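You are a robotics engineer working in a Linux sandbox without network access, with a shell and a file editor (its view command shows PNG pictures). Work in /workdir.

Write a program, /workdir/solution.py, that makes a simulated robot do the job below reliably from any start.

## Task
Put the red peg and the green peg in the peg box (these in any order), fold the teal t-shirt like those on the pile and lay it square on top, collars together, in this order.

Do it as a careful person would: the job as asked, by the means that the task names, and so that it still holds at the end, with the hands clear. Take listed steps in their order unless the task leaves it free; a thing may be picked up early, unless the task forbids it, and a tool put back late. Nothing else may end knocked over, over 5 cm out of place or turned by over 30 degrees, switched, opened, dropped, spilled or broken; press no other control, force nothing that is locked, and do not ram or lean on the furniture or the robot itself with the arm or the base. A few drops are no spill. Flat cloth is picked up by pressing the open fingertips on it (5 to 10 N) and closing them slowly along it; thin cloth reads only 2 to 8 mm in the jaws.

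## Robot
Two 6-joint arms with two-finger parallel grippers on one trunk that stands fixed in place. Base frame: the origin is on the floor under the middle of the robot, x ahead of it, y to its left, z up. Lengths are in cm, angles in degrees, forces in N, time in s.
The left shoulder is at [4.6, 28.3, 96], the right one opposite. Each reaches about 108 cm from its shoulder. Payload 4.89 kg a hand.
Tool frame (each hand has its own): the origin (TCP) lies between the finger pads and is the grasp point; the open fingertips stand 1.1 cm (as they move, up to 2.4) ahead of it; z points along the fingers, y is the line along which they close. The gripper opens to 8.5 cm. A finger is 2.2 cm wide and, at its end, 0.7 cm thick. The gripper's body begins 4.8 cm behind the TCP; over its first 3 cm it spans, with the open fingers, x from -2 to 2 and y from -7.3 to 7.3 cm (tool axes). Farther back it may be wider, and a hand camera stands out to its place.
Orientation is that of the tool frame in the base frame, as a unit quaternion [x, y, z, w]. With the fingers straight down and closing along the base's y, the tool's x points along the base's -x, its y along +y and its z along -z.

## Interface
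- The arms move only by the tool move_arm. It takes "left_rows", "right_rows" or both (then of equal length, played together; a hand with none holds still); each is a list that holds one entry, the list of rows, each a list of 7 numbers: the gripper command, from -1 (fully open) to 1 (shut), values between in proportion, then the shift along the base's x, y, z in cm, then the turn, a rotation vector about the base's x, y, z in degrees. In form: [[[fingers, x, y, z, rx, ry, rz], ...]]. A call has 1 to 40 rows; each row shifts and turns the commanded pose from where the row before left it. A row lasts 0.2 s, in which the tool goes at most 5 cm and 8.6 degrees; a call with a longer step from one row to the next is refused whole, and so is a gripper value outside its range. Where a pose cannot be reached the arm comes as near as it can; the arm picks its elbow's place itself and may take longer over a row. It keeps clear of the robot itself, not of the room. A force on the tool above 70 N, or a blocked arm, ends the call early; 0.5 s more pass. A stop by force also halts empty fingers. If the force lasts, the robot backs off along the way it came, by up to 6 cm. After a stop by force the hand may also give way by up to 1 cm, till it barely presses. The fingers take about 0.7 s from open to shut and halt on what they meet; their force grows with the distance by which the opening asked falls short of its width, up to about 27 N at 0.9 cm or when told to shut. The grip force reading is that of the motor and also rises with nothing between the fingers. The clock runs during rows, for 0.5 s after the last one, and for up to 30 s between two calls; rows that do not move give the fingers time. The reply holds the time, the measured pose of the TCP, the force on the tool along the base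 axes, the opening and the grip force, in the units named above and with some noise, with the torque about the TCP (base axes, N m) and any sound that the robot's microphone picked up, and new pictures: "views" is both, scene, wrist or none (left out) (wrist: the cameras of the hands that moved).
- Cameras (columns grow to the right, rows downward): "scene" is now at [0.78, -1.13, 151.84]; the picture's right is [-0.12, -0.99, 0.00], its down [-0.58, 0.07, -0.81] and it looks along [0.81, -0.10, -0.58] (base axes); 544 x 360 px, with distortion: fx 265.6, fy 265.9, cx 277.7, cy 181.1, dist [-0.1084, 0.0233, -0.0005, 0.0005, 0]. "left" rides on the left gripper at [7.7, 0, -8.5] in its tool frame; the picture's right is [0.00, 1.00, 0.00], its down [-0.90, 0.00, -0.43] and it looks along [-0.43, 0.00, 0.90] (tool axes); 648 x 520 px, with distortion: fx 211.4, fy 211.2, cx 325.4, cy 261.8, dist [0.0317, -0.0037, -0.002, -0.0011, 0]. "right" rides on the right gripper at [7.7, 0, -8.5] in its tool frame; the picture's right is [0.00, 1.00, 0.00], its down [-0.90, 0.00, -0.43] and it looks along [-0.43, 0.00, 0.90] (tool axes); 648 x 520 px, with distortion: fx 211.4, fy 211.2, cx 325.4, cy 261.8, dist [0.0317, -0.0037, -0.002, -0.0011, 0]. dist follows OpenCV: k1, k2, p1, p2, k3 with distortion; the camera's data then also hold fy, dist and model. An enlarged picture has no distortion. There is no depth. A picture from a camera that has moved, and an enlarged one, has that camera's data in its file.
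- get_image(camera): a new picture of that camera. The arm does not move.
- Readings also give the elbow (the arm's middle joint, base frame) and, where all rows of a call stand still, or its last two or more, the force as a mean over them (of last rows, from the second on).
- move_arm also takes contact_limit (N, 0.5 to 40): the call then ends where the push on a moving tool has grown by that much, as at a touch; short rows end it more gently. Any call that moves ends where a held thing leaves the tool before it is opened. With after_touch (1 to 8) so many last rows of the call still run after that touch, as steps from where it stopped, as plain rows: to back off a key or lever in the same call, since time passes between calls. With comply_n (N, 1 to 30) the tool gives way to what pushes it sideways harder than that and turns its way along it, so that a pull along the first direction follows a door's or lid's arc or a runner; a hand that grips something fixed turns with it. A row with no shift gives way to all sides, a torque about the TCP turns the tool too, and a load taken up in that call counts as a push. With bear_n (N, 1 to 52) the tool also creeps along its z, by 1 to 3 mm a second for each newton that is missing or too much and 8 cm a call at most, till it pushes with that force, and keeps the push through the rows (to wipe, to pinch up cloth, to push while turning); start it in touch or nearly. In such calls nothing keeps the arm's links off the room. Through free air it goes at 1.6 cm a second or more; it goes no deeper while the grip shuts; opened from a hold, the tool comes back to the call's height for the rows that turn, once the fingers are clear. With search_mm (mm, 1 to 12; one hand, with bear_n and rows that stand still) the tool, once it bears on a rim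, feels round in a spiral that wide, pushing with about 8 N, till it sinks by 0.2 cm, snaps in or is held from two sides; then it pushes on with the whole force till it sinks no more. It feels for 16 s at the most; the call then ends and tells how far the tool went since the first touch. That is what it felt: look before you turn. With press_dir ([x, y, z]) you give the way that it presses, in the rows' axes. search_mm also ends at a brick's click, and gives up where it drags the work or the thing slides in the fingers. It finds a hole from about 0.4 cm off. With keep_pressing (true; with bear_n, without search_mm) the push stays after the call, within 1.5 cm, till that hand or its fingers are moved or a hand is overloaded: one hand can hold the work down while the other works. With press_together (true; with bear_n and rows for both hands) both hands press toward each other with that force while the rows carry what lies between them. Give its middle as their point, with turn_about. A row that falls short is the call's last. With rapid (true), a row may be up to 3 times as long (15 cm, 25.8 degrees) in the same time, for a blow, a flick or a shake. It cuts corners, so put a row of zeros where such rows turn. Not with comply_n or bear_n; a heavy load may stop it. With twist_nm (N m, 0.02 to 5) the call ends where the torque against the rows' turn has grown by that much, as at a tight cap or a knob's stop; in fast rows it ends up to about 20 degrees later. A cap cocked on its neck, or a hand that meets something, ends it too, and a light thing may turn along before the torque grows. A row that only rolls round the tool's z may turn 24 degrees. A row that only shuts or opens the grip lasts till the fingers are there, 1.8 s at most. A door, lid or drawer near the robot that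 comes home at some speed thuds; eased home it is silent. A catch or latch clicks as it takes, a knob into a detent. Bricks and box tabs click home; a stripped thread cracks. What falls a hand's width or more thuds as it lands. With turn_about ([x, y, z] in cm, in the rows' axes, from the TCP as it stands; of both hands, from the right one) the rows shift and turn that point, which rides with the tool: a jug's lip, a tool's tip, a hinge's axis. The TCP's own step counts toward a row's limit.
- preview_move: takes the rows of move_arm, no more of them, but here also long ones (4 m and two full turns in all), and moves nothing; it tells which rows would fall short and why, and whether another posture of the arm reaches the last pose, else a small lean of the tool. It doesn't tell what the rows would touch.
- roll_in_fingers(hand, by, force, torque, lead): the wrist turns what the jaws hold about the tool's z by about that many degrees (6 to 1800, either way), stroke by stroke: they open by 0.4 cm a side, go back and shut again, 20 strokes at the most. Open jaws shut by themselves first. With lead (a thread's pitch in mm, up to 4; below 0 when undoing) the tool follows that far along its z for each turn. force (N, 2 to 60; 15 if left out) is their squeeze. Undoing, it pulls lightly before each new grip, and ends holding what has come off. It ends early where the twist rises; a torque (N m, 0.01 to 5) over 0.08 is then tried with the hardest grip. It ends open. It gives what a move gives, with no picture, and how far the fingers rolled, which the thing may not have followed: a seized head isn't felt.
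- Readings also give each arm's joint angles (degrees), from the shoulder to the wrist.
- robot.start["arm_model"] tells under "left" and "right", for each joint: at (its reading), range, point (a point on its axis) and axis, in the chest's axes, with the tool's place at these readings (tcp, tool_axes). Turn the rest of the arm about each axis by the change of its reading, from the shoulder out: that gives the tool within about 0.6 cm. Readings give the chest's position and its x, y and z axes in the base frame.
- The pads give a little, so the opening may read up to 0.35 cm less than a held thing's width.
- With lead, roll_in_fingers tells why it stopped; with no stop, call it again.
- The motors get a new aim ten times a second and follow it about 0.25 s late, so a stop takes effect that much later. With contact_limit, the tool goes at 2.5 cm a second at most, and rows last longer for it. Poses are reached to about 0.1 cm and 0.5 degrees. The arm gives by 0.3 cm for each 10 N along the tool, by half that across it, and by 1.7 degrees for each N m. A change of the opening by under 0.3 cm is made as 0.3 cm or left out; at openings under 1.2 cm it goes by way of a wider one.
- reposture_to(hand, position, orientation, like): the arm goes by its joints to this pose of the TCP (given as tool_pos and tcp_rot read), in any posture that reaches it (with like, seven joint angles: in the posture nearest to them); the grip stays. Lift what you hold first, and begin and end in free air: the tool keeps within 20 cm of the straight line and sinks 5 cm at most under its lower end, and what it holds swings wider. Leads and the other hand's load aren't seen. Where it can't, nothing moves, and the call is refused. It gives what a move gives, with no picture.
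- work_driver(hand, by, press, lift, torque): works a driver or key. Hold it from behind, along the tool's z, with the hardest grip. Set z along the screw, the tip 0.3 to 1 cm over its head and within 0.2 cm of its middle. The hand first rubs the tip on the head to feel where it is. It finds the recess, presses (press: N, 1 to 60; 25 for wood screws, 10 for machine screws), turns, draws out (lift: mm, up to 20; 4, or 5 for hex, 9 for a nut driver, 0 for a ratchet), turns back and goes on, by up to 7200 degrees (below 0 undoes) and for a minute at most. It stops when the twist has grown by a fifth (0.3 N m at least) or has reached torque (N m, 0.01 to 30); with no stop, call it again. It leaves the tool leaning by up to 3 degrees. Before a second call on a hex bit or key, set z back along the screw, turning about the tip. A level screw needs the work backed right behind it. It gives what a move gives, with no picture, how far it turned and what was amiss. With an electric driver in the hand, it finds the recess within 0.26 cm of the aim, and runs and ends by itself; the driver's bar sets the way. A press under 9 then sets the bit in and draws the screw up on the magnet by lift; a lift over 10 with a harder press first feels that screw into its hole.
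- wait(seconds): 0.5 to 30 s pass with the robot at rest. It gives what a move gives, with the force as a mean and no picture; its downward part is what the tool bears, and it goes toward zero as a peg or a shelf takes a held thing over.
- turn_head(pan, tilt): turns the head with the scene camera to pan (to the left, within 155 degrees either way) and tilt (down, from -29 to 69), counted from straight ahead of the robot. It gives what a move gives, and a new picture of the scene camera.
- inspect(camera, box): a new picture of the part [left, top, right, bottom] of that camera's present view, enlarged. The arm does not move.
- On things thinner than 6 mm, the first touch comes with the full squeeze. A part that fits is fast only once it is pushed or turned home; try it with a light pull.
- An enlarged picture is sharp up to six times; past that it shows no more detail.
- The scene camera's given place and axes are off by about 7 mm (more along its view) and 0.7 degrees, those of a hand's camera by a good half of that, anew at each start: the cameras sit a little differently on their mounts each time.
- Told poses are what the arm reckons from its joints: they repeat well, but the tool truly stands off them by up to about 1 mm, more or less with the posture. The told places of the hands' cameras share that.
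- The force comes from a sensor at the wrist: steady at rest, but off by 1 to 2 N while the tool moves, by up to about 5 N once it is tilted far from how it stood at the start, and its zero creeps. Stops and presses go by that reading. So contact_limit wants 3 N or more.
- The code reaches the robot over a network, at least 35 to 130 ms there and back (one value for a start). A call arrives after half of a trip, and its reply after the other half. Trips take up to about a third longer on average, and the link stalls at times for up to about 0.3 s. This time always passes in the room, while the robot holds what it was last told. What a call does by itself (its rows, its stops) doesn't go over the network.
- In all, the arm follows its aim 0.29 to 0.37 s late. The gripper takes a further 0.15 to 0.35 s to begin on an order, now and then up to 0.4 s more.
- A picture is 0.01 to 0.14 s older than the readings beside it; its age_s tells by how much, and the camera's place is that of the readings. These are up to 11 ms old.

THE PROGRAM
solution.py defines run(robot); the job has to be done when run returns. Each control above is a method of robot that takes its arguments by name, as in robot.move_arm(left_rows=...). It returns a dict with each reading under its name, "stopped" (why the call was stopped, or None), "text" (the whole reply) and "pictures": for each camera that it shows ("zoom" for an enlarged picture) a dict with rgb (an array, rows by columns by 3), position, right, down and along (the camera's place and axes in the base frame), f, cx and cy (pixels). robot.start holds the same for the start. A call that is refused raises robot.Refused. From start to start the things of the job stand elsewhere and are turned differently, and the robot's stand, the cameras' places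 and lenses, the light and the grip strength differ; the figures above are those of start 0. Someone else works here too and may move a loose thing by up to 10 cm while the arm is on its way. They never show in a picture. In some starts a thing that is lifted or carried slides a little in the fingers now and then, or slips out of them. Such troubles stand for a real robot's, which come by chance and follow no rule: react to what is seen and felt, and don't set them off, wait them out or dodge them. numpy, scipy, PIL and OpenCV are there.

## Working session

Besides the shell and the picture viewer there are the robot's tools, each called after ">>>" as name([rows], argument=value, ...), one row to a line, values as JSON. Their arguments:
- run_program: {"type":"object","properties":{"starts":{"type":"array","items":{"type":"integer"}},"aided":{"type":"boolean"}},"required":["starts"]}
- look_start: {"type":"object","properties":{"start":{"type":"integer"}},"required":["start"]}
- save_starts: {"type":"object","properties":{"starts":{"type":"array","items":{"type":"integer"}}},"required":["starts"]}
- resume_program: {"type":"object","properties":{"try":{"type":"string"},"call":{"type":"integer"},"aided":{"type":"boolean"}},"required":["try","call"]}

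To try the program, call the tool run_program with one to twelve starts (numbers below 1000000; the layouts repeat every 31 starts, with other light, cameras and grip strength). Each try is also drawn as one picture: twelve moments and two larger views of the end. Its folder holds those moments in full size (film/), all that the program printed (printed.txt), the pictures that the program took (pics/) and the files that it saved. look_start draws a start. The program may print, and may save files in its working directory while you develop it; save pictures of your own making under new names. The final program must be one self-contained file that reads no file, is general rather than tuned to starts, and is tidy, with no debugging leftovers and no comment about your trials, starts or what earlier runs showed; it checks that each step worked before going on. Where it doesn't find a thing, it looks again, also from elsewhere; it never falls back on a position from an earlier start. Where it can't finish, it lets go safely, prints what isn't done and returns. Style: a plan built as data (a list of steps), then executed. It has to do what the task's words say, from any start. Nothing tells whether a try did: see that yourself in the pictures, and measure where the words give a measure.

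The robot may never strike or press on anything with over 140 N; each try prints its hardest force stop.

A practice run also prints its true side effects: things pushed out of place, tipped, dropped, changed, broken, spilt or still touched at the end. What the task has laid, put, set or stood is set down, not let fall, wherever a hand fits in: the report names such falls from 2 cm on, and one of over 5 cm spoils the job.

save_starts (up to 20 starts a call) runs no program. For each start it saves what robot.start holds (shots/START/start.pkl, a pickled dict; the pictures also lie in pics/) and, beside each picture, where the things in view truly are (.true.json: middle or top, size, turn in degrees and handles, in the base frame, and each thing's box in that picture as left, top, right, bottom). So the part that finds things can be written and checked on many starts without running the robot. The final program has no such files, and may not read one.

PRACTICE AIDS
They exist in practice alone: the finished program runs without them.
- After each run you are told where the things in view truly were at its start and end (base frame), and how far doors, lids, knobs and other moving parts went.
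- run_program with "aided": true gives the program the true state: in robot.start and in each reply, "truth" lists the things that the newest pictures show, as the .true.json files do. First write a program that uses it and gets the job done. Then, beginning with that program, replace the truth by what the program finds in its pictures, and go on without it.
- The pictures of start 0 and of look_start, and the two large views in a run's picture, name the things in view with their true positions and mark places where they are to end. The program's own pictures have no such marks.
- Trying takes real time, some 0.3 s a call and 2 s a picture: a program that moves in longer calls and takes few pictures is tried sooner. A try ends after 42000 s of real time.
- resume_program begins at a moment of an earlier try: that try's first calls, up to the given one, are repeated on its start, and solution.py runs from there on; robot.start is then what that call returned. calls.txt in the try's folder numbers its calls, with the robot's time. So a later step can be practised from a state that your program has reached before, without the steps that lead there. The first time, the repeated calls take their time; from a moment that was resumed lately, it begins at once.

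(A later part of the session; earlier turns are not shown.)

```bash
cd /workdir/dev; sed -n 1,420p p3_job.py
```

```text
# ---------------------------------------------------------------- the job

Push = namedtuple('Push', 'cost hand path end')


def pushes(pile, home):
    """The pushes within reach that take the pile towards its place, each against one of its sides."""
    twist, found = wrap(home.az - pile.az), []
    for quarter in range(4):
        face = pile.facing(pile.az + 90 * quarter)
        halfway = face.moved(0, 0, twist / 2)
        ahead, left = halfway.local(home.origin)
        ahead = max(ahead, 0.1)
        left = np.clip(left, -0.5 * ahead, 0.5 * ahead)
        end = halfway.moved(ahead, left, twist / 2)
        back, aside = -face.length / 2 - 1.3, -face.length / 2 * left / ahead
        stations = [(face, back - 4), (face, back), (end, back), (end, back - 4)]
        for hand in HANDS:
            yaw = natural_yaw(hand, face.at(back), face.az) - face.az

            def path(lean):
                tips = [(frame.at(along, aside, 1.0 + lean / 25), frame.az) for frame, along in stations]
                return [(tip, leaned(hand, tip, tool(az + yaw, 18, az), lean)) for tip, az in tips]

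            lean = least_tilt(lambda lean: [(hand, *pose) for pose in path(lean)], most=14)
            if lean is not None:
                cost = gap(end.origin, home.origin) + 0.03 * lean + 0.003 * gap(end.origin, arm_base(hand))
                found.append(Push(cost, hand, path(lean), pile.placed(end.origin, home.az)))
    return found


class Job:
    """The steps of the job, and what they know of the table."""

    def __init__(self, robot):
        self.robot, self.arms = robot, Arms(robot)
        self.z = USUAL_TABLE_HEIGHT
        self.table = None           # on the near edge, facing inward
        self.table_span = None      # how far the table runs to the right and to the left of that frame
        self.lane = None            # on the near edge, in the middle of the work area
        self.places = {}            # where each thing was last seen
        self.box_home = self.pile_home = self.pile = None
        self.pile_height = PILE_HEIGHT
        self.rider = None           # outline of the laid shirt in the pile's frame
        self.fold_width = self.fold_length = None
        self.first_side = 1         # on which side the shirt's first corner is taken
        self.shirt = None           # at the collar, facing the hem
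        self.outline = None         # the shirt's points in that frame
        self.packet = None          # the folded shirt, facing its collar
        self.deeper = 0.0           # what a pinch that missed adds to the next

    # ------------------------------------------------------------ moving about

    def above(self, point, height):
        return level(point, self.z + height)

    def travel(self, goals, clear=12.0):
        """Go to {hand: (tip, rot, opening)} through free air, by way of a height that clears the things."""
        arms, rise, halfway, over = self.arms, {}, {}, {}
        for hand, (tip, rot, *_) in goals.items():
            start = arms.tip(hand)
            if start[2] < self.z + clear:
                rise[hand] = (self.above(start, clear),)
            over[hand] = (level(tip, max(tip[2], self.z + clear)), *goals[hand][1:])
            if (rot * arms.rot(hand).inv()).magnitude() > np.radians(110):
                middle = (level(start, max(start[2], self.z + clear)) + over[hand][0]) / 2
                halfway[hand] = (middle, tool(outward(hand, middle)))
        down = {hand: goal for hand, goal in goals.items() if goal[0][2] < self.z + clear}
        arms.move(*[dict(key, step=step) for key, step in ((rise, 4.9), (halfway, 10), (over, 10), (down, 4.9)) if key],
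                  pause())

    def parked(self, hand):
        return vec(45, 52 * SIDE[hand], self.z + 31), tool(-20 * SIDE[hand]), OPEN

    def alone(self, hand, pose):
        """Goals for one hand, with the other out of its way unless it is holding something."""
        other = OTHER[hand]
        busy = self.arms.holds(other) or gap(self.arms.tip(other), self.parked(other)[0]) < 2
        return {hand: pose} if busy else {hand: pose, other: self.parked(other)}

    def park(self):
        self.travel({hand: self.parked(hand) for hand in HANDS})

    def touch(self, hand, depth):
        """Go down till the fingertips touch; gives their height."""
        arms = self.arms
        if not arms.move({hand: (arms.tip(hand) - depth * UP,), 'step': 0.5}, feel=4):
            raise Trouble('felt nothing under the fingers')
        return arms.tip(hand)[2] - corner_drop(arms.rot(hand))

    # ------------------------------------------------------------ looking

    def picture(self, camera):
        return self.robot.get_image(camera=camera)['pictures'][camera]

    def view(self, point, height=26.0, back=0.0, tilt=0.0, hand=None, az=None):
        """A picture from a hand that stands over a point, or that far back from it."""
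        hand = hand or nearest_hand(point)
        az = outward(hand, point) if az is None else az
        tip = self.above(point - back * heading(az), height)
        for _ in range(20):
            if slack(hand, tip, tool(az, tilt)) > 0.8:
                break
            tip = tip - heading(outward(hand, tip))
        self.travel(self.alone(hand, (tip, tool(az, tilt), OPEN)))
        return self.picture(hand)

    def detect(self, thing, picture, centre, half, scale=4):
        if thing == 'box':
            return see_box(Top(picture, centre, self.z + BOX_HEIGHT, half, scale), self.z)
        if thing == 'pile':
            return see_pile(Top(picture, centre, self.z + self.pile_height - 1, half, scale), self.z)
        top = Top(picture, centre, self.z + PEG_THICKNESS / 2, half, scale)
        if thing == 'shirt':
            blob = see_shirt(top)
            return None if blob is None else Frame((*top.grid[blob].mean(0), self.z), 0)
        return see_peg(top, thing, self.z)

    def glance(self, pan):
        """Look over the table with the head and note what shows."""
        picture = self.robot.turn_head(pan=pan, tilt=40)['pictures']['scene']
        centre = self.places.get('shirt', 90 * heading(pan))
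        for thing in ('shirt', 'box', 'pile', 'red', 'green'):
            found = self.detect(thing, picture, centre, 65, 3)
            if found:
                self.places[thing] = found.origin
        return picture

    def find(self, thing):
        """See a thing from close above; if it isn't where it was, search with the head and the hands."""
        shirt = self.places['shirt']
        searches = [None, 0, shirt, shirt + 25 * self.table.y, shirt - 25 * self.table.y, 30, -30]
        for search in searches:
            if isinstance(search, int):
                self.park()
                self.glance(search)
            elif search is not None:
                found = self.detect(thing, self.view(search, 36, 10), search, 55, 3)
                if not found:
                    continue
                self.places[thing] = found.origin
            for _ in range(2):
                place = self.places.get(thing)
                if place is None:
                    break
                height, back = (30, -2) if thing == 'pile' else (22, -3)
                found = self.detect(thing, self.view(place, height, back), place, 30)
                if not found:
                    break
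                self.places[thing] = found.origin
                if gap(found.origin, place) < 5:
                    return found
        raise Trouble(f'cannot find the {thing}' + (' peg' if thing in ('red', 'green') else ''))

    def look_at_lane(self, ahead, height=38.0, left=0.0):
        """The shirt from above: the top view and the shirt's patch in it."""
        spot = self.lane.at(ahead, left)
        for hand in sorted((hand for hand in HANDS if not self.arms.holds(hand)), key=lambda hand: gap(spot, arm_base(hand))):
            top = Top(self.view(spot, height, 0, 12, hand, self.lane.az), self.lane.at(22, left), self.z + 0.5)
            blob = see_shirt(top)
            if blob is not None:
                self.places['shirt'] = vec(*top.grid[blob].mean(0), self.z)
                return top, blob
        self.park()
        self.glance(0)
        raise Trouble('cannot see the shirt')

    def survey(self):
        self.park()
        for pan in (0, -30, 30):
            self.glance(pan)
            if len(self.places) == 5:
                break
        if 'shirt' not in self.places:
            raise Trouble('cannot find the shirt')
        heap = self.places['shirt']
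        scene = self.glance(round(azimuth(heap)))
        for back in (12, 22, 4):
            picture = self.view(heap, 34, back)
            self.table = see_edge(Top(picture, heap, self.z, 55, 3), heap)
            if self.table:
                break
        else:
            raise Trouble("cannot find the table's edge")
        self.feel_table(Top(picture, heap, self.z, 55, 3))
        self.table = see_edge(Top(picture, heap, self.z, 55, 3), heap) or self.table
        self.table.origin[2] = self.z
        top = Top(scene, heap, self.z, 90, 2)
        bare = self.table.local(top.grid[max(top.blobs(top.cleaned(top.table, 2), 500, 1e5), key=np.sum)])
        self.table_span = np.percentile(bare[np.abs(bare[:, 0] - 22) < 14, 1], [0.3, 99.7])
        self.lane = self.table

    def feel_table(self, top):
        free = ndimage.distance_transform_edt(top.table) / top.scale
        spot = top.grid.reshape(-1, 2)[np.argmax(np.minimum(free, 7) - 0.05 * np.linalg.norm(top.grid, axis=-1))]
        spot = self.above(spot, 8)
        hand = nearest_hand(spot)
        self.travel(self.alone(hand, (spot, tool(outward(hand, spot)), 3.2)))
        self.z = self.touch(hand, 18)

    # ------------------------------------------------------------ pegs

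    def stow_peg(self, colour):
        for _ in range(7):
            box, peg = self.find('box'), self.find(colour)
            if (np.abs(box.local(peg.origin)) < vec(box.length, box.width) / 2 - 1.5).all():
                return
            hand, tilt, relay = self.plan_carry(peg, box)
            try:
                if self.take_peg(hand, colour, peg, tilt):
                    self.carry_peg(hand, colour, box, tilt, relay)
            except Trouble:
                self.let_go()
        raise Trouble(f'the {colour} peg does not get into the box')

    def plan_carry(self, peg, box):
        """The hand and its tilt, and a spot to hand the peg on if no hand reaches both it and the box."""
        def tilt_for(hand, goal, axis):
            return least_tilt(lambda t: [(hand, self.above(p, h), tool(natural_yaw(hand, p, az), t))
                                         for p, az in ((peg.origin, peg.az), (goal, axis)) for h in (0.5, 9)], most=28)

        def towards_box(hand):
            return box.facing(outward(hand, box.origin)).az

        ways = [(tilt_for(hand, box.origin + 2 * heading(outward(hand, box.origin)), towards_box(hand)), hand, None)
                for hand in HANDS]
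        if all(way[0] is None for way in ways):
            relay = self.table.moved(5.5, self.table.local(self.places['shirt'])[1], 90)
            ways = [(tilt_for(hand, relay.origin, relay.az), hand, relay) for hand in HANDS]
        ways = [way for way in ways if way[0] is not None]
        if not ways:
            raise Trouble('a peg is out of reach')
        tilt, hand, relay = min(ways, key=lambda way: (way[0], gap(peg.origin, arm_base(way[1]))))
        return hand, tilt, relay

    def take_peg(self, hand, colour, peg, tilt):
        arms = self.arms
        rot, opening = tool(natural_yaw(hand, peg.origin, peg.az), tilt), 4.6
        ahead, left = peg.local(self.places.get('pile', peg.at(0, 99)))
        if np.hypot(ahead, left) < 22:
            rot, opening = turn(peg.x, np.copysign(12, left)) * rot, 3.4
        self.travel(self.alone(hand, (self.above(peg.origin, 0.5) - 6 * rot.apply(UP), rot, opening)))
        now = self.detect(colour, self.picture(hand), peg.origin, 16, 6)
        if not now or gap(now.origin, peg.origin) > 2 or abs(wrap(now.az - peg.az, 180)) > 20:
            return False
        rot = turn(UP, wrap(now.az - peg.az, 180)) * rot
        grip = self.above(now.origin, 0.35 + corner_drop(rot) + 0.4 * opening * abs(rot.as_matrix()[2, 1]))
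        arms.move({hand: (grip - 3.5 * rot.apply(UP), rot)})
        if arms.move({hand: (grip,), 'step': 0.5}, feel=8) and arms.tip(hand)[2] > grip[2] + 0.6:
            return False
        arms.move(jaws(0, [hand], 2), pause())
        if not 0.5 < arms.width(hand) < 2.6:
            arms.move(jaws(opening, [hand]))
            return False
        return True

    def carry_peg(self, hand, colour, box, tilt, relay):
        arms = self.arms
        goal = relay or box.facing(outward(hand, box.origin))
        rot = tool(natural_yaw(hand, goal.origin, goal.az), tilt)
        heap = self.table.local(self.places['shirt'])[1]
        keys = [{hand: (self.above(arms.tip(hand), 5),)}]
        if not relay and (self.table.local(arms.tip(hand))[1] - heap) * (self.table.local(goal.origin)[1] - heap) < 0:
            keys.append({hand: (self.table.at(7, heap, 5.5),)})
        hover = self.above(goal.origin, 5 if relay else 9)
        arms.move(*keys, {hand: (hover + (0 if relay else 1) * heading(azimuth(hover)), rot)}, pause())
        spot, floor = goal.origin, 0.0
        if not relay:
            picture = self.picture(hand)
            now = self.detect('box', picture, box.origin, 24)
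            if now and gap(now.origin, box.origin) > 3:
                self.places['box'] = now.origin
                return self.carry_peg(hand, colour, now, tilt, None)
            spot, floor = goal.at(0, 2.0 if colour == 'red' else -2.0), 0.4
        self.places[colour] = spot
        low = self.above(spot, floor + 0.4 + corner_drop(rot))
        arms.move({hand: (low + 5 * UP,)})
        if arms.move({hand: (low,), 'step': 0.5}, feel=5) and arms.tip(hand)[2] > low[2] + 2.2:
            arms.move({hand: (low + 8 * UP,)})
            raise Trouble('the peg struck something')
        arms.move(jaws(2.9, [hand]), pause(), {hand: (low + 8 * UP,)})

    # ------------------------------------------------------------ making room

    def make_room(self):
        table = self.table
        box, pile = self.find('box'), self.find('pile')
        self.fold_width = self.fold_width or pile.width + 0.2
        self.fold_length = self.fold_length or pile.length + 1.0
        box_side, pile_side = table.local(box.corners())[:, 1].min(), table.local(pile.corners())[:, 1].max()
        box_room = self.table_span[1] - table.local(box.origin)[1] - 9
        pile_room = table.local(pile.origin)[1] - self.table_span[0] - 14

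        def shifts(left):
            return max(left + 24.5 - box_side, 0), max(pile_side - left + 26, 0)

        def merit(left):
            box_shift, pile_shift = shifts(left)
            excess = max(box_shift - box_room, 0) + max(pile_shift - pile_room, 0)
            stacking = min(slack(*pose) for pose in listed(pair(table.moved(0, left - 24), 19, 8, 15, 0, 34)))
            return (0.4 * min(reach(table.moved(0, left), 4), 44) + min(stacking, 2)
                    - excess - 0.02 * box_shift - 0.06 * pile_shift)

        left = max(np.arange(-40.0, 40.0), key=lambda v: merit(v) - 0.005 * abs(2 * v - box_side - pile_side))
        self.lane = table.moved(0, left)
        box_shift, pile_shift = shifts(left)
        if pile_shift > 1.5:
            self.slide_pile(Frame(pile.origin - min(pile_shift + 1, pile_room) * table.y, pile.az))
        if box_shift > 1.5:
            self.box_home = self.box_home or box
            self.move_box(Frame(box.origin + min(box_shift + 1, box_room) * table.y, box.az))

    def move_box(self, goal):
        """Take the box by a wall and set it down at the goal."""
        arms = self.arms
        for _ in range(4):
            box = self.find('box').facing(goal.az)
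            if gap(box.origin, goal.origin) < 1.5 and abs(wrap(box.az - goal.az)) < 8:
                return
            hand, ways = nearest_hand((box.origin + goal.origin) / 2), []
            for a, b in ((1, 0), (0, 1), (-1, 0), (0, -1)):
                wall = (a * (box.length / 2 - 0.4), b * (box.width / 2 - 0.4), 2.2)
                rot = upright(hand, [box.at(*wall), goal.at(*wall)], box.az + 90 * abs(a), most=26)
                if rot is not None:
                    ways.append((gap(box.at(*wall), arm_base(hand)) - 100 * rot.apply(-UP)[2], wall, rot))
            if not ways:
                raise Trouble('the box is out of reach')
            _, wall, rot = min(ways, key=lambda way: way[0])
            self.travel(self.alone(hand, (box.at(*wall) + 3.5 * UP, rot, 3.4)))
            if arms.move({hand: (box.at(*wall),), 'step': 0.5}, feel=6):
                continue
            arms.move(jaws(0, [hand], 2), pause())
            try:
                if arms.holds(hand):
                    self.places['box'] = goal.origin
                    arms.move({hand: (goal.at(*wall) + 0.1 * UP, turn(UP, wrap(goal.az - box.az)) * rot), 'step': 2}, pause())
            except Trouble:
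                self.places['box'] = level(arms.tip(hand), self.z)
            arms.move(jaws(3, [hand]), pause())
        raise Trouble('the box does not go where it should')

    def restore_box(self):
        if self.box_home:
            self.move_box(self.box_home)
            self.box_home = None

    # ------------------------------------------------------------ the pile

    def track_pile(self, expected):
        """The pile's frame, from the outline of the uppermost shirt over the table."""
        z = self.z + self.pile_height + (-1 if self.rider is None else 1)
        self.places['pile'] = expected.origin
        for height, back in ((32, -2), (38, 8)):
            top = Top(self.view(expected.origin, height, back), expected.origin, z, 32)
            shrink = (top.z - self.z) / (top.eye[2] - self.z)
            below = top.grid + (top.grid - top.eye[:2]) * shrink / (1 - shrink)
            ahead, left = np.moveaxis(self.table.local(below), -1, 0)
            usable = (ahead > 1) & (left > self.table_span[0] + 3)
            if self.rider is None:
                cloth = top.cleaned(top.closed(top.cleaned(top.white & usable, 0.4) | top.red, 0.6), 2)
                blob = min(top.blobs(cloth, 150, 900), key=lambda blob: gap(top.grid[blob].mean(0), expected.origin),
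                           default=None)
                line = rect_line(self.pile_home)
            else:
                blob, line, usable = see_shirt(top), self.rider, None
            if blob is not None:
                guesses = [Frame(origin, expected.az + angle) for angle in (-20, -10, 0, 10, 20)
                           for origin in (expected.origin, top.grid[blob].mean(0))]
                found, misfit = top.fit(blob, [line], guesses, self.z, usable)
                if misfit < 0.8:
                    self.places['pile'] = found.origin
                    return self.pile_home.placed(found.origin, found.az)
        raise Trouble('cannot make out the pile')

    def slide_pile(self, goal):
        """Press on the bare pile and draw it along."""
        arms = self.arms
        if self.pile_home is None:
            self.pile_home = self.pile = self.find('pile')
        for _ in range(4):
            pile = self.pile = self.track_pile(self.pile)
            if gap(pile.origin, goal.origin) < 1.8 and abs(wrap(pile.az - goal.az)) < 6:
                return
            hand = nearest_hand((pile.origin + goal.origin) / 2)
            rot = upright(hand, [pile.at(0, 0, 9), goal.at(0, 0, 6)], pile.az)
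            if rot is None:
                raise Trouble('the pile is out of reach')
            self.travel(self.alone(hand, (pile.at(0, 0, self.pile_height + 2.5), rot, 8.0)))
            self.pile_height = self.touch(hand, 6) - self.z
            press = arms.tip(hand) - 0.65 * UP
            self.pile = pile.placed(goal.origin, goal.az)
            arms.move({hand: (press,)}, pause(),
                      {hand: (level(goal.origin, press[2]), turn(UP, wrap(goal.az - pile.az)) * rot), 'step': 1.6}, pause())
        raise Trouble('the pile does not slide')

    def fetch_pile(self):
        """Bring the pile beside the folded shirt, as far in on the table as both hands can still lay it."""
        side = self.lane.local(self.packet.corners())[:, 1].min() - self.fold_width / 2 - 3.5
        for ahead in np.arange(10.0, 5.0, -1):
            goal = self.lane.moved(ahead, side)
            if least_tilt(lambda lean: listed(pair(goal, 11, self.pile_height + 2, 15, 0, lean)), 14, 26):
                break
        self.slide_pile(goal)

    def restore_pile(self):
        """Push the pile back by its sides, with the fingers spread so that it keeps its direction."""
        home = self.pile_home
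        if home is None:
            return
        for attempt in range(8):
            pile = self.pile = self.track_pile(self.pile)
            if gap(pile.origin, home.origin) < 1.2 + 0.3 * attempt and abs(wrap(home.az - pile.az)) < 5 + attempt:
                return
            ways = pushes(pile, home)
            if not ways:
                raise Trouble('the pile is out of reach')
            push = min(ways, key=lambda way: way.cost + 3 * min(then.cost for then in [way] + pushes(way.end, home)))
            hand, (tip, rot) = push.hand, push.path[0]
```

```bash
cd /workdir/dev; sed -n 420,810p p3_job.py
```

```text
            hand, (tip, rot) = push.hand, push.path[0]
            self.travel(self.alone(hand, (tip + 3 * UP, rot, 7.5)), clear=15)
            self.pile = push.end
            self.arms.move({hand: push.path[0]}, *[{hand: pose, 'step': 1.5} for pose in push.path[1:3]], pause(),
                           {hand: push.path[3]})
        raise Trouble('the pile is not back in its place')

    # ------------------------------------------------------------ handling cloth

    def press(self, spots, opening, clear=10.0):
        """Press the open fingertips on the cloth at {hand: (point, rot)}."""
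        arms = self.arms
        low = {hand: (point + (0.05 + corner_drop(rot)) * UP, rot, opening) for hand, (point, rot) in spots.items()}
        goals = {hand: (tip + 2.2 * UP, rot, opening) for hand, (tip, rot, _) in low.items()}
        self.travel(self.alone(*next(iter(goals.items()))) if len(goals) == 1 else goals, clear)
        free = {hand: arms.bearing(hand) for hand in spots}
        arms.move(dict(low, rows=2), pause(2))
        for _ in range(2):
            lacking = {hand: CLOTH_PRESS + free[hand] - arms.bearing(hand) for hand in spots}
            if max(map(abs, lacking.values())) < 2:
                break
            arms.move({hand: (arms.tip(hand) - np.clip(lack / ARM_STIFFNESS, -0.5, 0.3) * UP,)
                       for hand, lack in lacking.items()}, pause())

    def pinch(self, spots, opening=3.2, clear=10.0):
        """Close the pressed fingertips along the cloth.  If a hand gets nothing, all let go where they are."""
        self.press(spots, opening, clear)
        self.arms.move(jaws(0, spots, 4), pause())
        if not all(self.arms.holds(hand) for hand in spots):
            self.arms.move(jaws(opening, spots, 3), pause())
            raise Miss('a hand caught no cloth')

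    def check_hold(self, hands=HANDS):
        if not all(self.arms.holds(hand) for hand in hands):
            raise Trouble('a hand has no cloth')

    def let_go(self):
        """Set down on the table whatever the hands hold, and open them."""
        arms = self.arms
        holding = [hand for hand in HANDS if arms.holds(hand)]
        try:
            if holding and self.lane:
                middle = self.lane.local(np.mean([arms.tip(hand) for hand in holding], 0))
                spots = {hand: self.lane.local(arms.tip(hand)) - middle for hand in holding}
                height = max(arms.tip(hand)[2] for hand in holding) - self.z
                ahead, left = max(middle[0], 24 if height > 12 else 6), np.clip(middle[1], -12, 12)
                for up in (max(height, 8), 3):
                    arms.move({hand: (self.lane.at(ahead + a, left + 0.7 * b, up), tool(self.lane.az - 60 * SIDE[hand]))
                               for hand, (a, b) in spots.items()}, feel=None if up > 3 else 8)
        except Trouble:
            pass
        arms.move(jaws(4.5, rows=2), pause())

    def corner(self, hand, top, blob, direction):
        """The corner of the shirt that lies farthest in a direction, within a hand's reach, and where it points."""
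        points = top.grid[blob]
        points = points[self.table.local(points)[:, 0] > 1]
        points = points[np.linalg.norm(points - arm_base(hand)[:2], axis=1) < 103]
        if not len(points):
            raise Trouble('the shirt is out of reach')
        extent = points @ direction[:2]
        corner = points[extent > extent.max() - 0.5].mean(0)
        return corner, azimuth(corner - points[np.linalg.norm(points - corner, axis=1) < 6].mean(0))

    def take_corner(self, hand, top, blob, direction, bite):
        corner, out = self.corner(hand, top, blob, direction)
        spot = self.above(corner, 0) - (bite - 1.6) * heading(out)
        rot = upright(hand, [spot], out + 90)
        self.pinch({hand: (spot, stretched(hand, spot, tool(natural_yaw(hand, spot, out + 90))) if rot is None else rot)},
                   clear=11)

    def over_the_edge(self, width, left=0.0):
        """Keys that hang the held shirt before the table and draw it up over the edge, which smooths it."""
        lane = self.lane.moved(0, left)
        return [pair(lane, ahead, up, width) for ahead, up in ((-6, 30), (-4, 16), (6, 9), (24, 8))]

    def trail(self):
        """Hang the shirt by a corner and trail it over the table; the right hand takes its lowest corner."""
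        arms, lane = self.arms, self.lane
        left = lane.local(self.places['shirt'])[1]
        self.take_corner('left', *self.look_at_lane(10, 36, left + 4 * self.first_side), self.first_side * lane.y, 2.8)
        self.first_side = -1
        rot = tool(lane.az - 60)
        arms.move({'left': (self.above(arms.tip('left'), 18),)}, {'left': (lane.at(15, -6, 62), rot), 'step': 6}, pause(3),
                  {'left': (lane.at(15, -8, 56),)}, {'left': (lane.at(15, 22, 35), rot), 'step': 3.5}, pause())
        self.check_hold(['left'])
        end = lane.at(14, -7)
        top = Top(self.view(end - 2 * lane.y, 22, 0, 0, 'right', lane.az), end, self.z + 0.5, 30)
        blob = max(top.blobs(top.cleaned(top.teal, 0.4), 30, 1e4), key=np.sum, default=None)
        if blob is None:
            raise Trouble('cannot see the trailing corner')
        self.take_corner('right', top, blob, -lane.y, 2.1)

    def lay_stretched(self):
        """Stretch the shirt between the hands and draw it onto the table; the left hand keeps its hold."""
        arms, lane, span = self.arms, self.lane, SLEEVE_SPAN
        arms.move({'right': (lane.at(14, -10, 20),), 'left': (lane.at(14, 24, 42),)},
                  pair(lane, 10, 42, span - 8), pair(lane, 2, 37, span), pause())
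        self.check_hold()
        arms.move(*self.over_the_edge(span, -1), {'left': (lane.at(39, 23, 1.5),), 'right': (lane.at(39, 23 - span, 9),)},
                  {'right': (lane.at(39, -20, 2),)})
        self.check_hold()
        arms.move(jaws(4.5, ['right'], 2), pause())

    def see_hem(self):
        """The view of the lane, and the hem's frame if it lies free and flat on the robot's side."""
        top, blob = self.look_at_lane(9, 40)
        guesses = [Frame(point, az) for point in top.contour(blob)[::4] for az in self.lane.az + np.arange(144, 217, 6)]
        hem, misfit = top.fit(blob, [hem_line(BODY_HALF_WIDTH, 14, 0)], guesses, self.z)
        return top, blob, hem if misfit < 0.45 else None

    def spread(self):
        """Lay the shirt face up between its sleeves.  Held by a sleeve and the hem, it shows the other sleeve."""
        self.trail()
        for exchanged in (False, True):
            self.lay_stretched()
            top, blob, hem = self.see_hem()
            near_right = heading(self.lane.az - 135)
            corner = self.corner('right', top, blob, near_right)[0]
            if hem or exchanged or abs(gap(corner, self.arms.tip('left')) - SLEEVE_SPAN - 1) > 5:
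                break
            self.take_corner('right', top, blob, near_right, 2.1)
        self.arms.move(jaws(4.5, ['left'], 2), pause())
        chest = True if hem is None else np.linalg.norm(top.grid - hem.at(-PRINT_FROM_HEM)[:2], axis=-1) < 7
        face_up = top.area(blob & top.red & chest) > 8
        self.first_side = 1 if face_up else -1
        if not (hem and face_up):
            raise Trouble('the shirt does not lie flat and face up')

    def turn_over(self):
        """Take the shirt by its hem and draw it onto the table again, face down, as far as the hands can work."""
        arms, lane, width = self.arms, self.lane, 2 * HEM_HOLD
        hem = self.see_hem()[2]
        if hem is None:
            raise Trouble('the hem does not lie free')
        self.pinch(pair(hem.moved(0, 0, 180), 0.8 + self.deeper, 0, width))
        width += 0.5
        far = min(SHIRT_LENGTH - 0.5, reach(lane, HEM_HOLD, 40), reach(lane, 2, 39) + SHIRT_LENGTH - CORNER_HOLD - 0.5)
        tilt = least_tilt(lambda t: listed(pair(lane, far, 2.5, width, t)), most=38)
        tilt = 38 if tilt is None else tilt
        arms.move({hand: (self.above(arms.tip(hand), 8),) for hand in HANDS}, pair(lane, 14, 30, width),
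                  pair(lane, 12, 50, width), dict(pair(lane, -6, 50, width), step=3), pause(2))
        self.check_hold()
        arms.move(*self.over_the_edge(width), dict(pair(lane, far - 6, 4, width, tilt), step=4),
                  dict(pair(lane, far, 2.2, width, tilt), step=2))
        self.check_hold()
        arms.move(jaws(3, rows=2), pause(), pair(lane, far, 7, width, tilt))
        self.shirt = lane.moved(far + 1 - SHIRT_LENGTH)
        if self.fit_shirt([hem_line(BODY_HALF_WIDTH, 22)]) > 0.6:
            raise Trouble('the shirt does not lie flat')

    # ------------------------------------------------------------ folding

    def fit_shirt(self, lines=None):
        """See the face-down shirt and note its outline.  Lines are fitted to it; gives their misfit."""
        top, blob = self.look_at_lane(9, 40)
        misfit = 0.0
        if lines:
            guesses = [self.shirt.moved(ahead, left, angle) for ahead in (-2, 0, 2) for left in (-2, 0, 2) for angle in (-4, 0, 4)]
            self.shirt, misfit = top.fit(blob, lines, guesses, self.z)
        self.outline = self.shirt.local(top.grid[blob])
        t, s = np.moveaxis(self.shirt.local(top.grid), -1, 0)
        body = (t > 5) & (t < SHIRT_LENGTH - 5) & (np.abs(s) < 7) & top.seen & (self.lane.local(top.grid)[..., 0] > 1)
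        if top.area(body & ~blob) > 30 or abs(wrap(self.shirt.az - self.lane.az)) > 12:
            raise Trouble('the shirt does not lie flat')
        return misfit

    def edge_at(self, side, t):
        across = side * self.outline[np.abs(self.outline[:, 0] - t) < 1.1, 1]
        return np.percentile(across, 99) if len(across) else 0.0

    def fold_in(self, side, t, edge):
        """Pinch the shirt's edge at t, carry it over the line of the side fold, lay it down and let go."""
        shirt, line = self.shirt, min(self.fold_width / 2 - FOLD_MARGIN, edge - 4.2)
        inward = -side * shirt.y
        for along in np.arange(t, t - 8, -0.5):
            spot, end = shirt.at(along, side * (edge - 0.8)), shirt.at(along, side * (2 * line - edge + 2.4), 2)
            ways = [(hand, upright(hand, [spot], shirt.az, most=36)) for hand in sorted(HANDS, key=lambda h: gap(spot, arm_base(h)))]
            ways = [(hand, rot, stretched(hand, end + 2 * inward - 0.5 * UP, rot)) for hand, rot in ways if rot is not None]
            ways = [way for way in ways if slant(way[2]) < 42.5]
            if ways:
                break
        else:
            raise Trouble("the shirt's side is out of reach")
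        hand, rot, laying = ways[0]
        try:
            self.pinch({hand: (spot, rot)})
        except Miss:
            return
        hinge, out = level((spot + end) / 2, self.z), level((spot - end) / 2, 0)
        radius = np.linalg.norm(out)
        arc = [hinge + a * out + (b * radius + 1) * UP for a, b in ((0.9, 0.55), (0.1, 0.85), (-0.6, 0.55))]
        end = self.above(end, 1.2 + corner_drop(laying))
        self.arms.move(*[{hand: (tip, rot), 'step': 4} for tip in arc], {hand: (end, laying), 'step': 3},
                       {hand: (end + 0.5 * inward, laying, 3.5), 'rows': 2}, pause(2), {hand: (end + 2 * inward, laying)})

    def fold_hem_corners(self):
        for attempt in range(4):
            wide = [side for side in (1, -1) if self.edge_at(side, CORNER_HOLD + 1.5) > self.fold_width / 2 + 2.2]
            if not wide:
                return
            if attempt < 3:
                for side in wide:
                    self.fold_in(side, CORNER_HOLD, self.edge_at(side, CORNER_HOLD))
                self.fit_shirt()
        raise Trouble('a corner of the hem is not turned in')

    def slide_on(self):
        """Press on the shirt with both hands and slide it on, till its collar lies on the table."""
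        for attempt in range(3):
            shirt = self.shirt
            distance = 1.0 - self.lane.local(shirt.origin)[0]
            if distance < 1.3 + attempt:
                return
            for t in np.arange(CORNER_HOLD - 3, 20, -1):
                rots = {hand: upright(hand, [shirt.at(t + distance, 7 * SIDE[hand])], shirt.az) for hand in HANDS}
                if all(rot is not None for rot in rots.values()):
                    break
            else:
                raise Trouble('the shirt is out of reach')
            self.press({hand: (shirt.at(t, 7 * SIDE[hand]), rot) for hand, rot in rots.items()}, 3.2)
            self.arms.move(dict({hand: (self.arms.tip(hand) + distance * shirt.x,) for hand in HANDS}, step=1.5), pause())
            self.shirt = shirt.moved(distance)
            self.fit_shirt([hem_line(self.fold_width / 2 - 0.6, 3)])
        raise Trouble('the shirt does not slide')

    def fold_sleeves(self):
        half = self.fold_width / 2 - 0.6
        for side in (1, -1):
            self.fold_in(side, SLEEVE_HOLD, self.edge_at(side, SLEEVE_HOLD))
        for attempt in range(5):
            misfit = self.fit_shirt([collar_line(half), hem_line(half, SHIRT_LENGTH - 3)])
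            edge, side, t = max((self.edge_at(side, t), side, t) for side in (1, -1) for t in np.arange(4.0, CORNER_HOLD - 6))
            if edge < half + 2.2 + 0.2 * attempt or attempt == 4:
                break
            self.fold_in(side, t, edge + 0.5)
        if misfit > 0.9:
            raise Trouble('the sides are not folded straight')

    def lying_cloth(self, line):
        """The cloth that lies along a line, in that frame, seen by a hand that holds the rest of it up."""
        top = Top(self.picture('left'), line.origin, line.origin[2] + 0.6, 24)
        points = line.local(top.grid[top.cleaned(top.teal, 0.5)])
        return points[np.abs(points[:, 1]) < self.fold_width / 2]

    def release(self, end, key):
        """Open the hands over the cloth's held end, so that it falls forward, and stroke it flat."""
        self.check_hold()
        self.arms.move(dict({hand: (*pose, RELEASE[0]) for hand, pose in key(end, RELEASE[1], 2.4).items()}, rows=3), pause(2))
        self.arms.move(dict(key(end, RELEASE[2], RELEASE[3]), step=1.5))

    def lay_collar(self, end, free, key):
        """Carry the held collar end over onto the hem, till the hands are at this frame, and let go."""
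        arc = [dict(key(end, (a - 1) * free, b * free + 1.5), step=step)
               for a, b, step in ((0.05, 0.85, 4.9), (0.6, 0.62, 4.9), (0.9, 0.22, 4.9), (1.0, 0.05, 2))]
        self.arms.move(*arc, pause())
        self.release(end, key)

    def fold_half(self):
        """Draw the strip nearer by its collar end, and turn that end over onto the hem."""
        half = self.fold_width / 2 - 0.6
        self.fit_shirt([collar_line(half), hem_line(half, SHIRT_LENGTH - 3)])
        strip, (bite, opening, inset) = self.shirt, COLLAR_PINCH
        left, right = (np.clip(self.edge_at(side, 5), half - 2, half + 1) for side in (1, -1))
        width = left + right - 2 * inset
        depth = collar_depth(width / 2) + bite + self.deeper
        self.pinch(pair(strip.moved(0, (left - right) / 2), depth - opening / 2, 0, width, 0, 14), opening)

        def key(frame, ahead, up):
            return pair(frame, ahead, up, width + 0.6, 0, 14)

        edge = strip.moved(-self.lane.local(strip.origin)[0])
        self.arms.move(dict(key(edge, 6, 8), step=3), dict(key(edge, -1, 15), step=3), dict(key(edge, -5, 18), step=2), pause())
        self.check_hold()
        hem = edge.moved(SHIRT_LENGTH - 19.5)
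        points = self.lying_cloth(hem)
        ends = [points[np.abs(points[:, 1] - left) < 0.6, 0].max(initial=-6) for left in range(-6, 7, 2)]
        hem = hem.moved(np.clip(np.median(ends), -6, 6))
        self.lay_collar(hem.moved(COLLAR_LEAD - depth), self.fold_length - depth - 0.5, key)
        self.packet = Rect(hem.at(-self.fold_length / 2), hem.az, self.fold_length, self.fold_width)
        self.measure_packet()

    def measure_packet(self):
        """See the folded shirt where it was laid, and check its size and its corners."""
        like = Rect(self.packet.origin, self.packet.az, self.fold_length, self.fold_width)
        height = like.origin[2] - self.z
        top = Top(self.view(like.origin, height + 26, -2, az=like.az), like.origin, like.origin[2] + 1, 30)
        blob = see_shirt(top)
        packet, excess = (None, None) if blob is None else see_packet(top, blob, like)
        if packet is None:
            raise Trouble('cannot see the folded shirt')
        self.packet, self.outline = packet, packet.local(top.grid[blob])
        self.places['shirt'] = level(packet.origin, self.z)
        if height > 0:
            line = self.pile.local(top.contour(blob)[::6])
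            clockwise = np.sum(line[:-1, 0] * line[1:, 1] - line[:-1, 1] * line[1:, 0]) < 0
            self.rider = list(line if clockwise else line[::-1])
        if max(abs(packet.length - like.length), abs(packet.width - like.width)) > 2.5 or excess > 2.5:
            raise Trouble('the fold is not square')

    def stack(self):
        """Take the folded shirt by its collar end, through all layers, and lay it on the pile."""
        self.measure_packet()
        arms, packet, (bite, opening, inset) = self.arms, self.packet, PACKET_PINCH
        left, right = (self.edge_at(side, packet.length / 2 - bite) for side in (1, -1))
        middle, width = np.clip((left - right) / 2, -1.5, 1.5), np.clip(left + right - 2 * inset, 13, 18)
        far = np.mean([self.outline[np.abs(self.outline[:, 1] - middle - side * width / 2) < 1.1, 0].max(initial=0)
                       for side in (1, -1)])
        bite, opening = bite + self.deeper, opening + self.deeper
        hang = packet.length / 2 + far - bite

        def key(frame, ahead, up, apart=0.6):
            poses = {}
            for hand in HANDS:
                lean = least_tilt(lambda lean: [(hand, *pair(frame, 3, 2, width, 0, lean)[hand])], 14) or 34
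                poses[hand] = pair(frame, ahead, up, width + apart, 0, lean)[hand]
            return poses

        grip = packet.moved(far - bite, middle)
        self.pinch(key(grip, opening / 2, 0, 0), opening, self.pile_height + 6)
        arms.move(dict(key(grip, -1, 7), step=3), dict(key(grip, -9, hang - 2), step=4), pause())
        self.check_hold()
        if (self.lying_cloth(grip)[:, 0] > -1).sum() > 200:
            self.lay_collar(grip, hang - 0.5, key)
            raise Miss('the hands missed a layer')
        top = self.pile.moved(far - bite + 0.6, middle)
        top.origin[2] += self.pile_height
        drape = [(-hang - 3, hang - 3, 3), (-hang + 2, hang - 4, 3), (-0.5 * hang, 0.62 * hang, 3), (-4, 5, 3), (0, 2.2, 1.5)]
        arms.move(key(grip, -13, top.origin[2] - grip.origin[2] + hang + 4), dict(key(top, -hang - 3, hang + 4), step=4), pause(2),
                  *[dict(key(top, ahead, up), step=step) for ahead, up, step in drape], pause())
        self.release(top, key)
        self.packet = packet.placed(top.at(bite - far, -middle), top.az)
        self.check_stack()

    def check_stack(self):
        pile = self.pile
        self.measure_packet()
        wanted = Rect(pile.at(0.5), pile.az, self.fold_length, self.fold_width)
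        if np.abs(pile.local(self.packet.corners()) - pile.local(wanted.corners())).max() > 2.2:
            raise Trouble('the shirt is not square on the pile')


RELEASE = (7.0, 2.5, 6.5, 2.0)

Step = namedtuple('Step', 'name action arguments tries again_from tidying', defaults=((), 2, None, False))

PLAN = [
    Step('look over the table', Job.survey),
    Step('put the red peg in the box', Job.stow_peg, ('red',)),
    Step('put the green peg in the box', Job.stow_peg, ('green',)),
    Step('make room for folding', Job.make_room),
    Step('spread the shirt', Job.spread, tries=8),
    Step('turn it face down', Job.turn_over, tries=4, again_from=Job.spread),
    Step('turn the corners of its hem in', Job.fold_hem_corners, tries=3, again_from=Job.spread),
    Step('slide it fully onto the table', Job.slide_on, tries=3, again_from=Job.spread),
    Step('turn its sleeves in', Job.fold_sleeves, tries=3, again_from=Job.spread),
    Step('fold it in half', Job.fold_half, tries=3, again_from=Job.spread),
    Step('bring the pile within reach', Job.fetch_pile),
    Step('lay the shirt on the pile', Job.stack, tries=3),
    Step('push the pile back', Job.restore_pile, tidying=True),
    Step('put the box back', Job.restore_box, tidying=True),
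    Step('take the hands clear', Job.park, tidying=True),
]


def run(robot):
    job, failures, undone, index = Job(robot), Counter(), [], 0
    while index < len(PLAN):
        step = PLAN[index]
        index += 1
        if undone and not step.tidying:
            undone.append(step.name)
            continue
        try:
            step.action(job, *step.arguments)
            job.deeper = 0.0
        except (Trouble, robot.Refused) as trouble:
            print(f'{step.name}: {trouble}')
            failures[step.name] += 1
            try:
                job.let_go()
            except (Trouble, robot.Refused):
                pass
            if failures[step.name] >= step.tries:
                undone.append(step.name)
            elif isinstance(trouble, Miss) or not step.again_from:
                index -= 1
                job.deeper = min(job.deeper + 0.8 * isinstance(trouble, Miss), 1.6)
            else:
                index = [other.action for other in PLAN].index(step.again_from)
    print('Not done: ' + '; '.join(undone) if undone else 'Done.')
```

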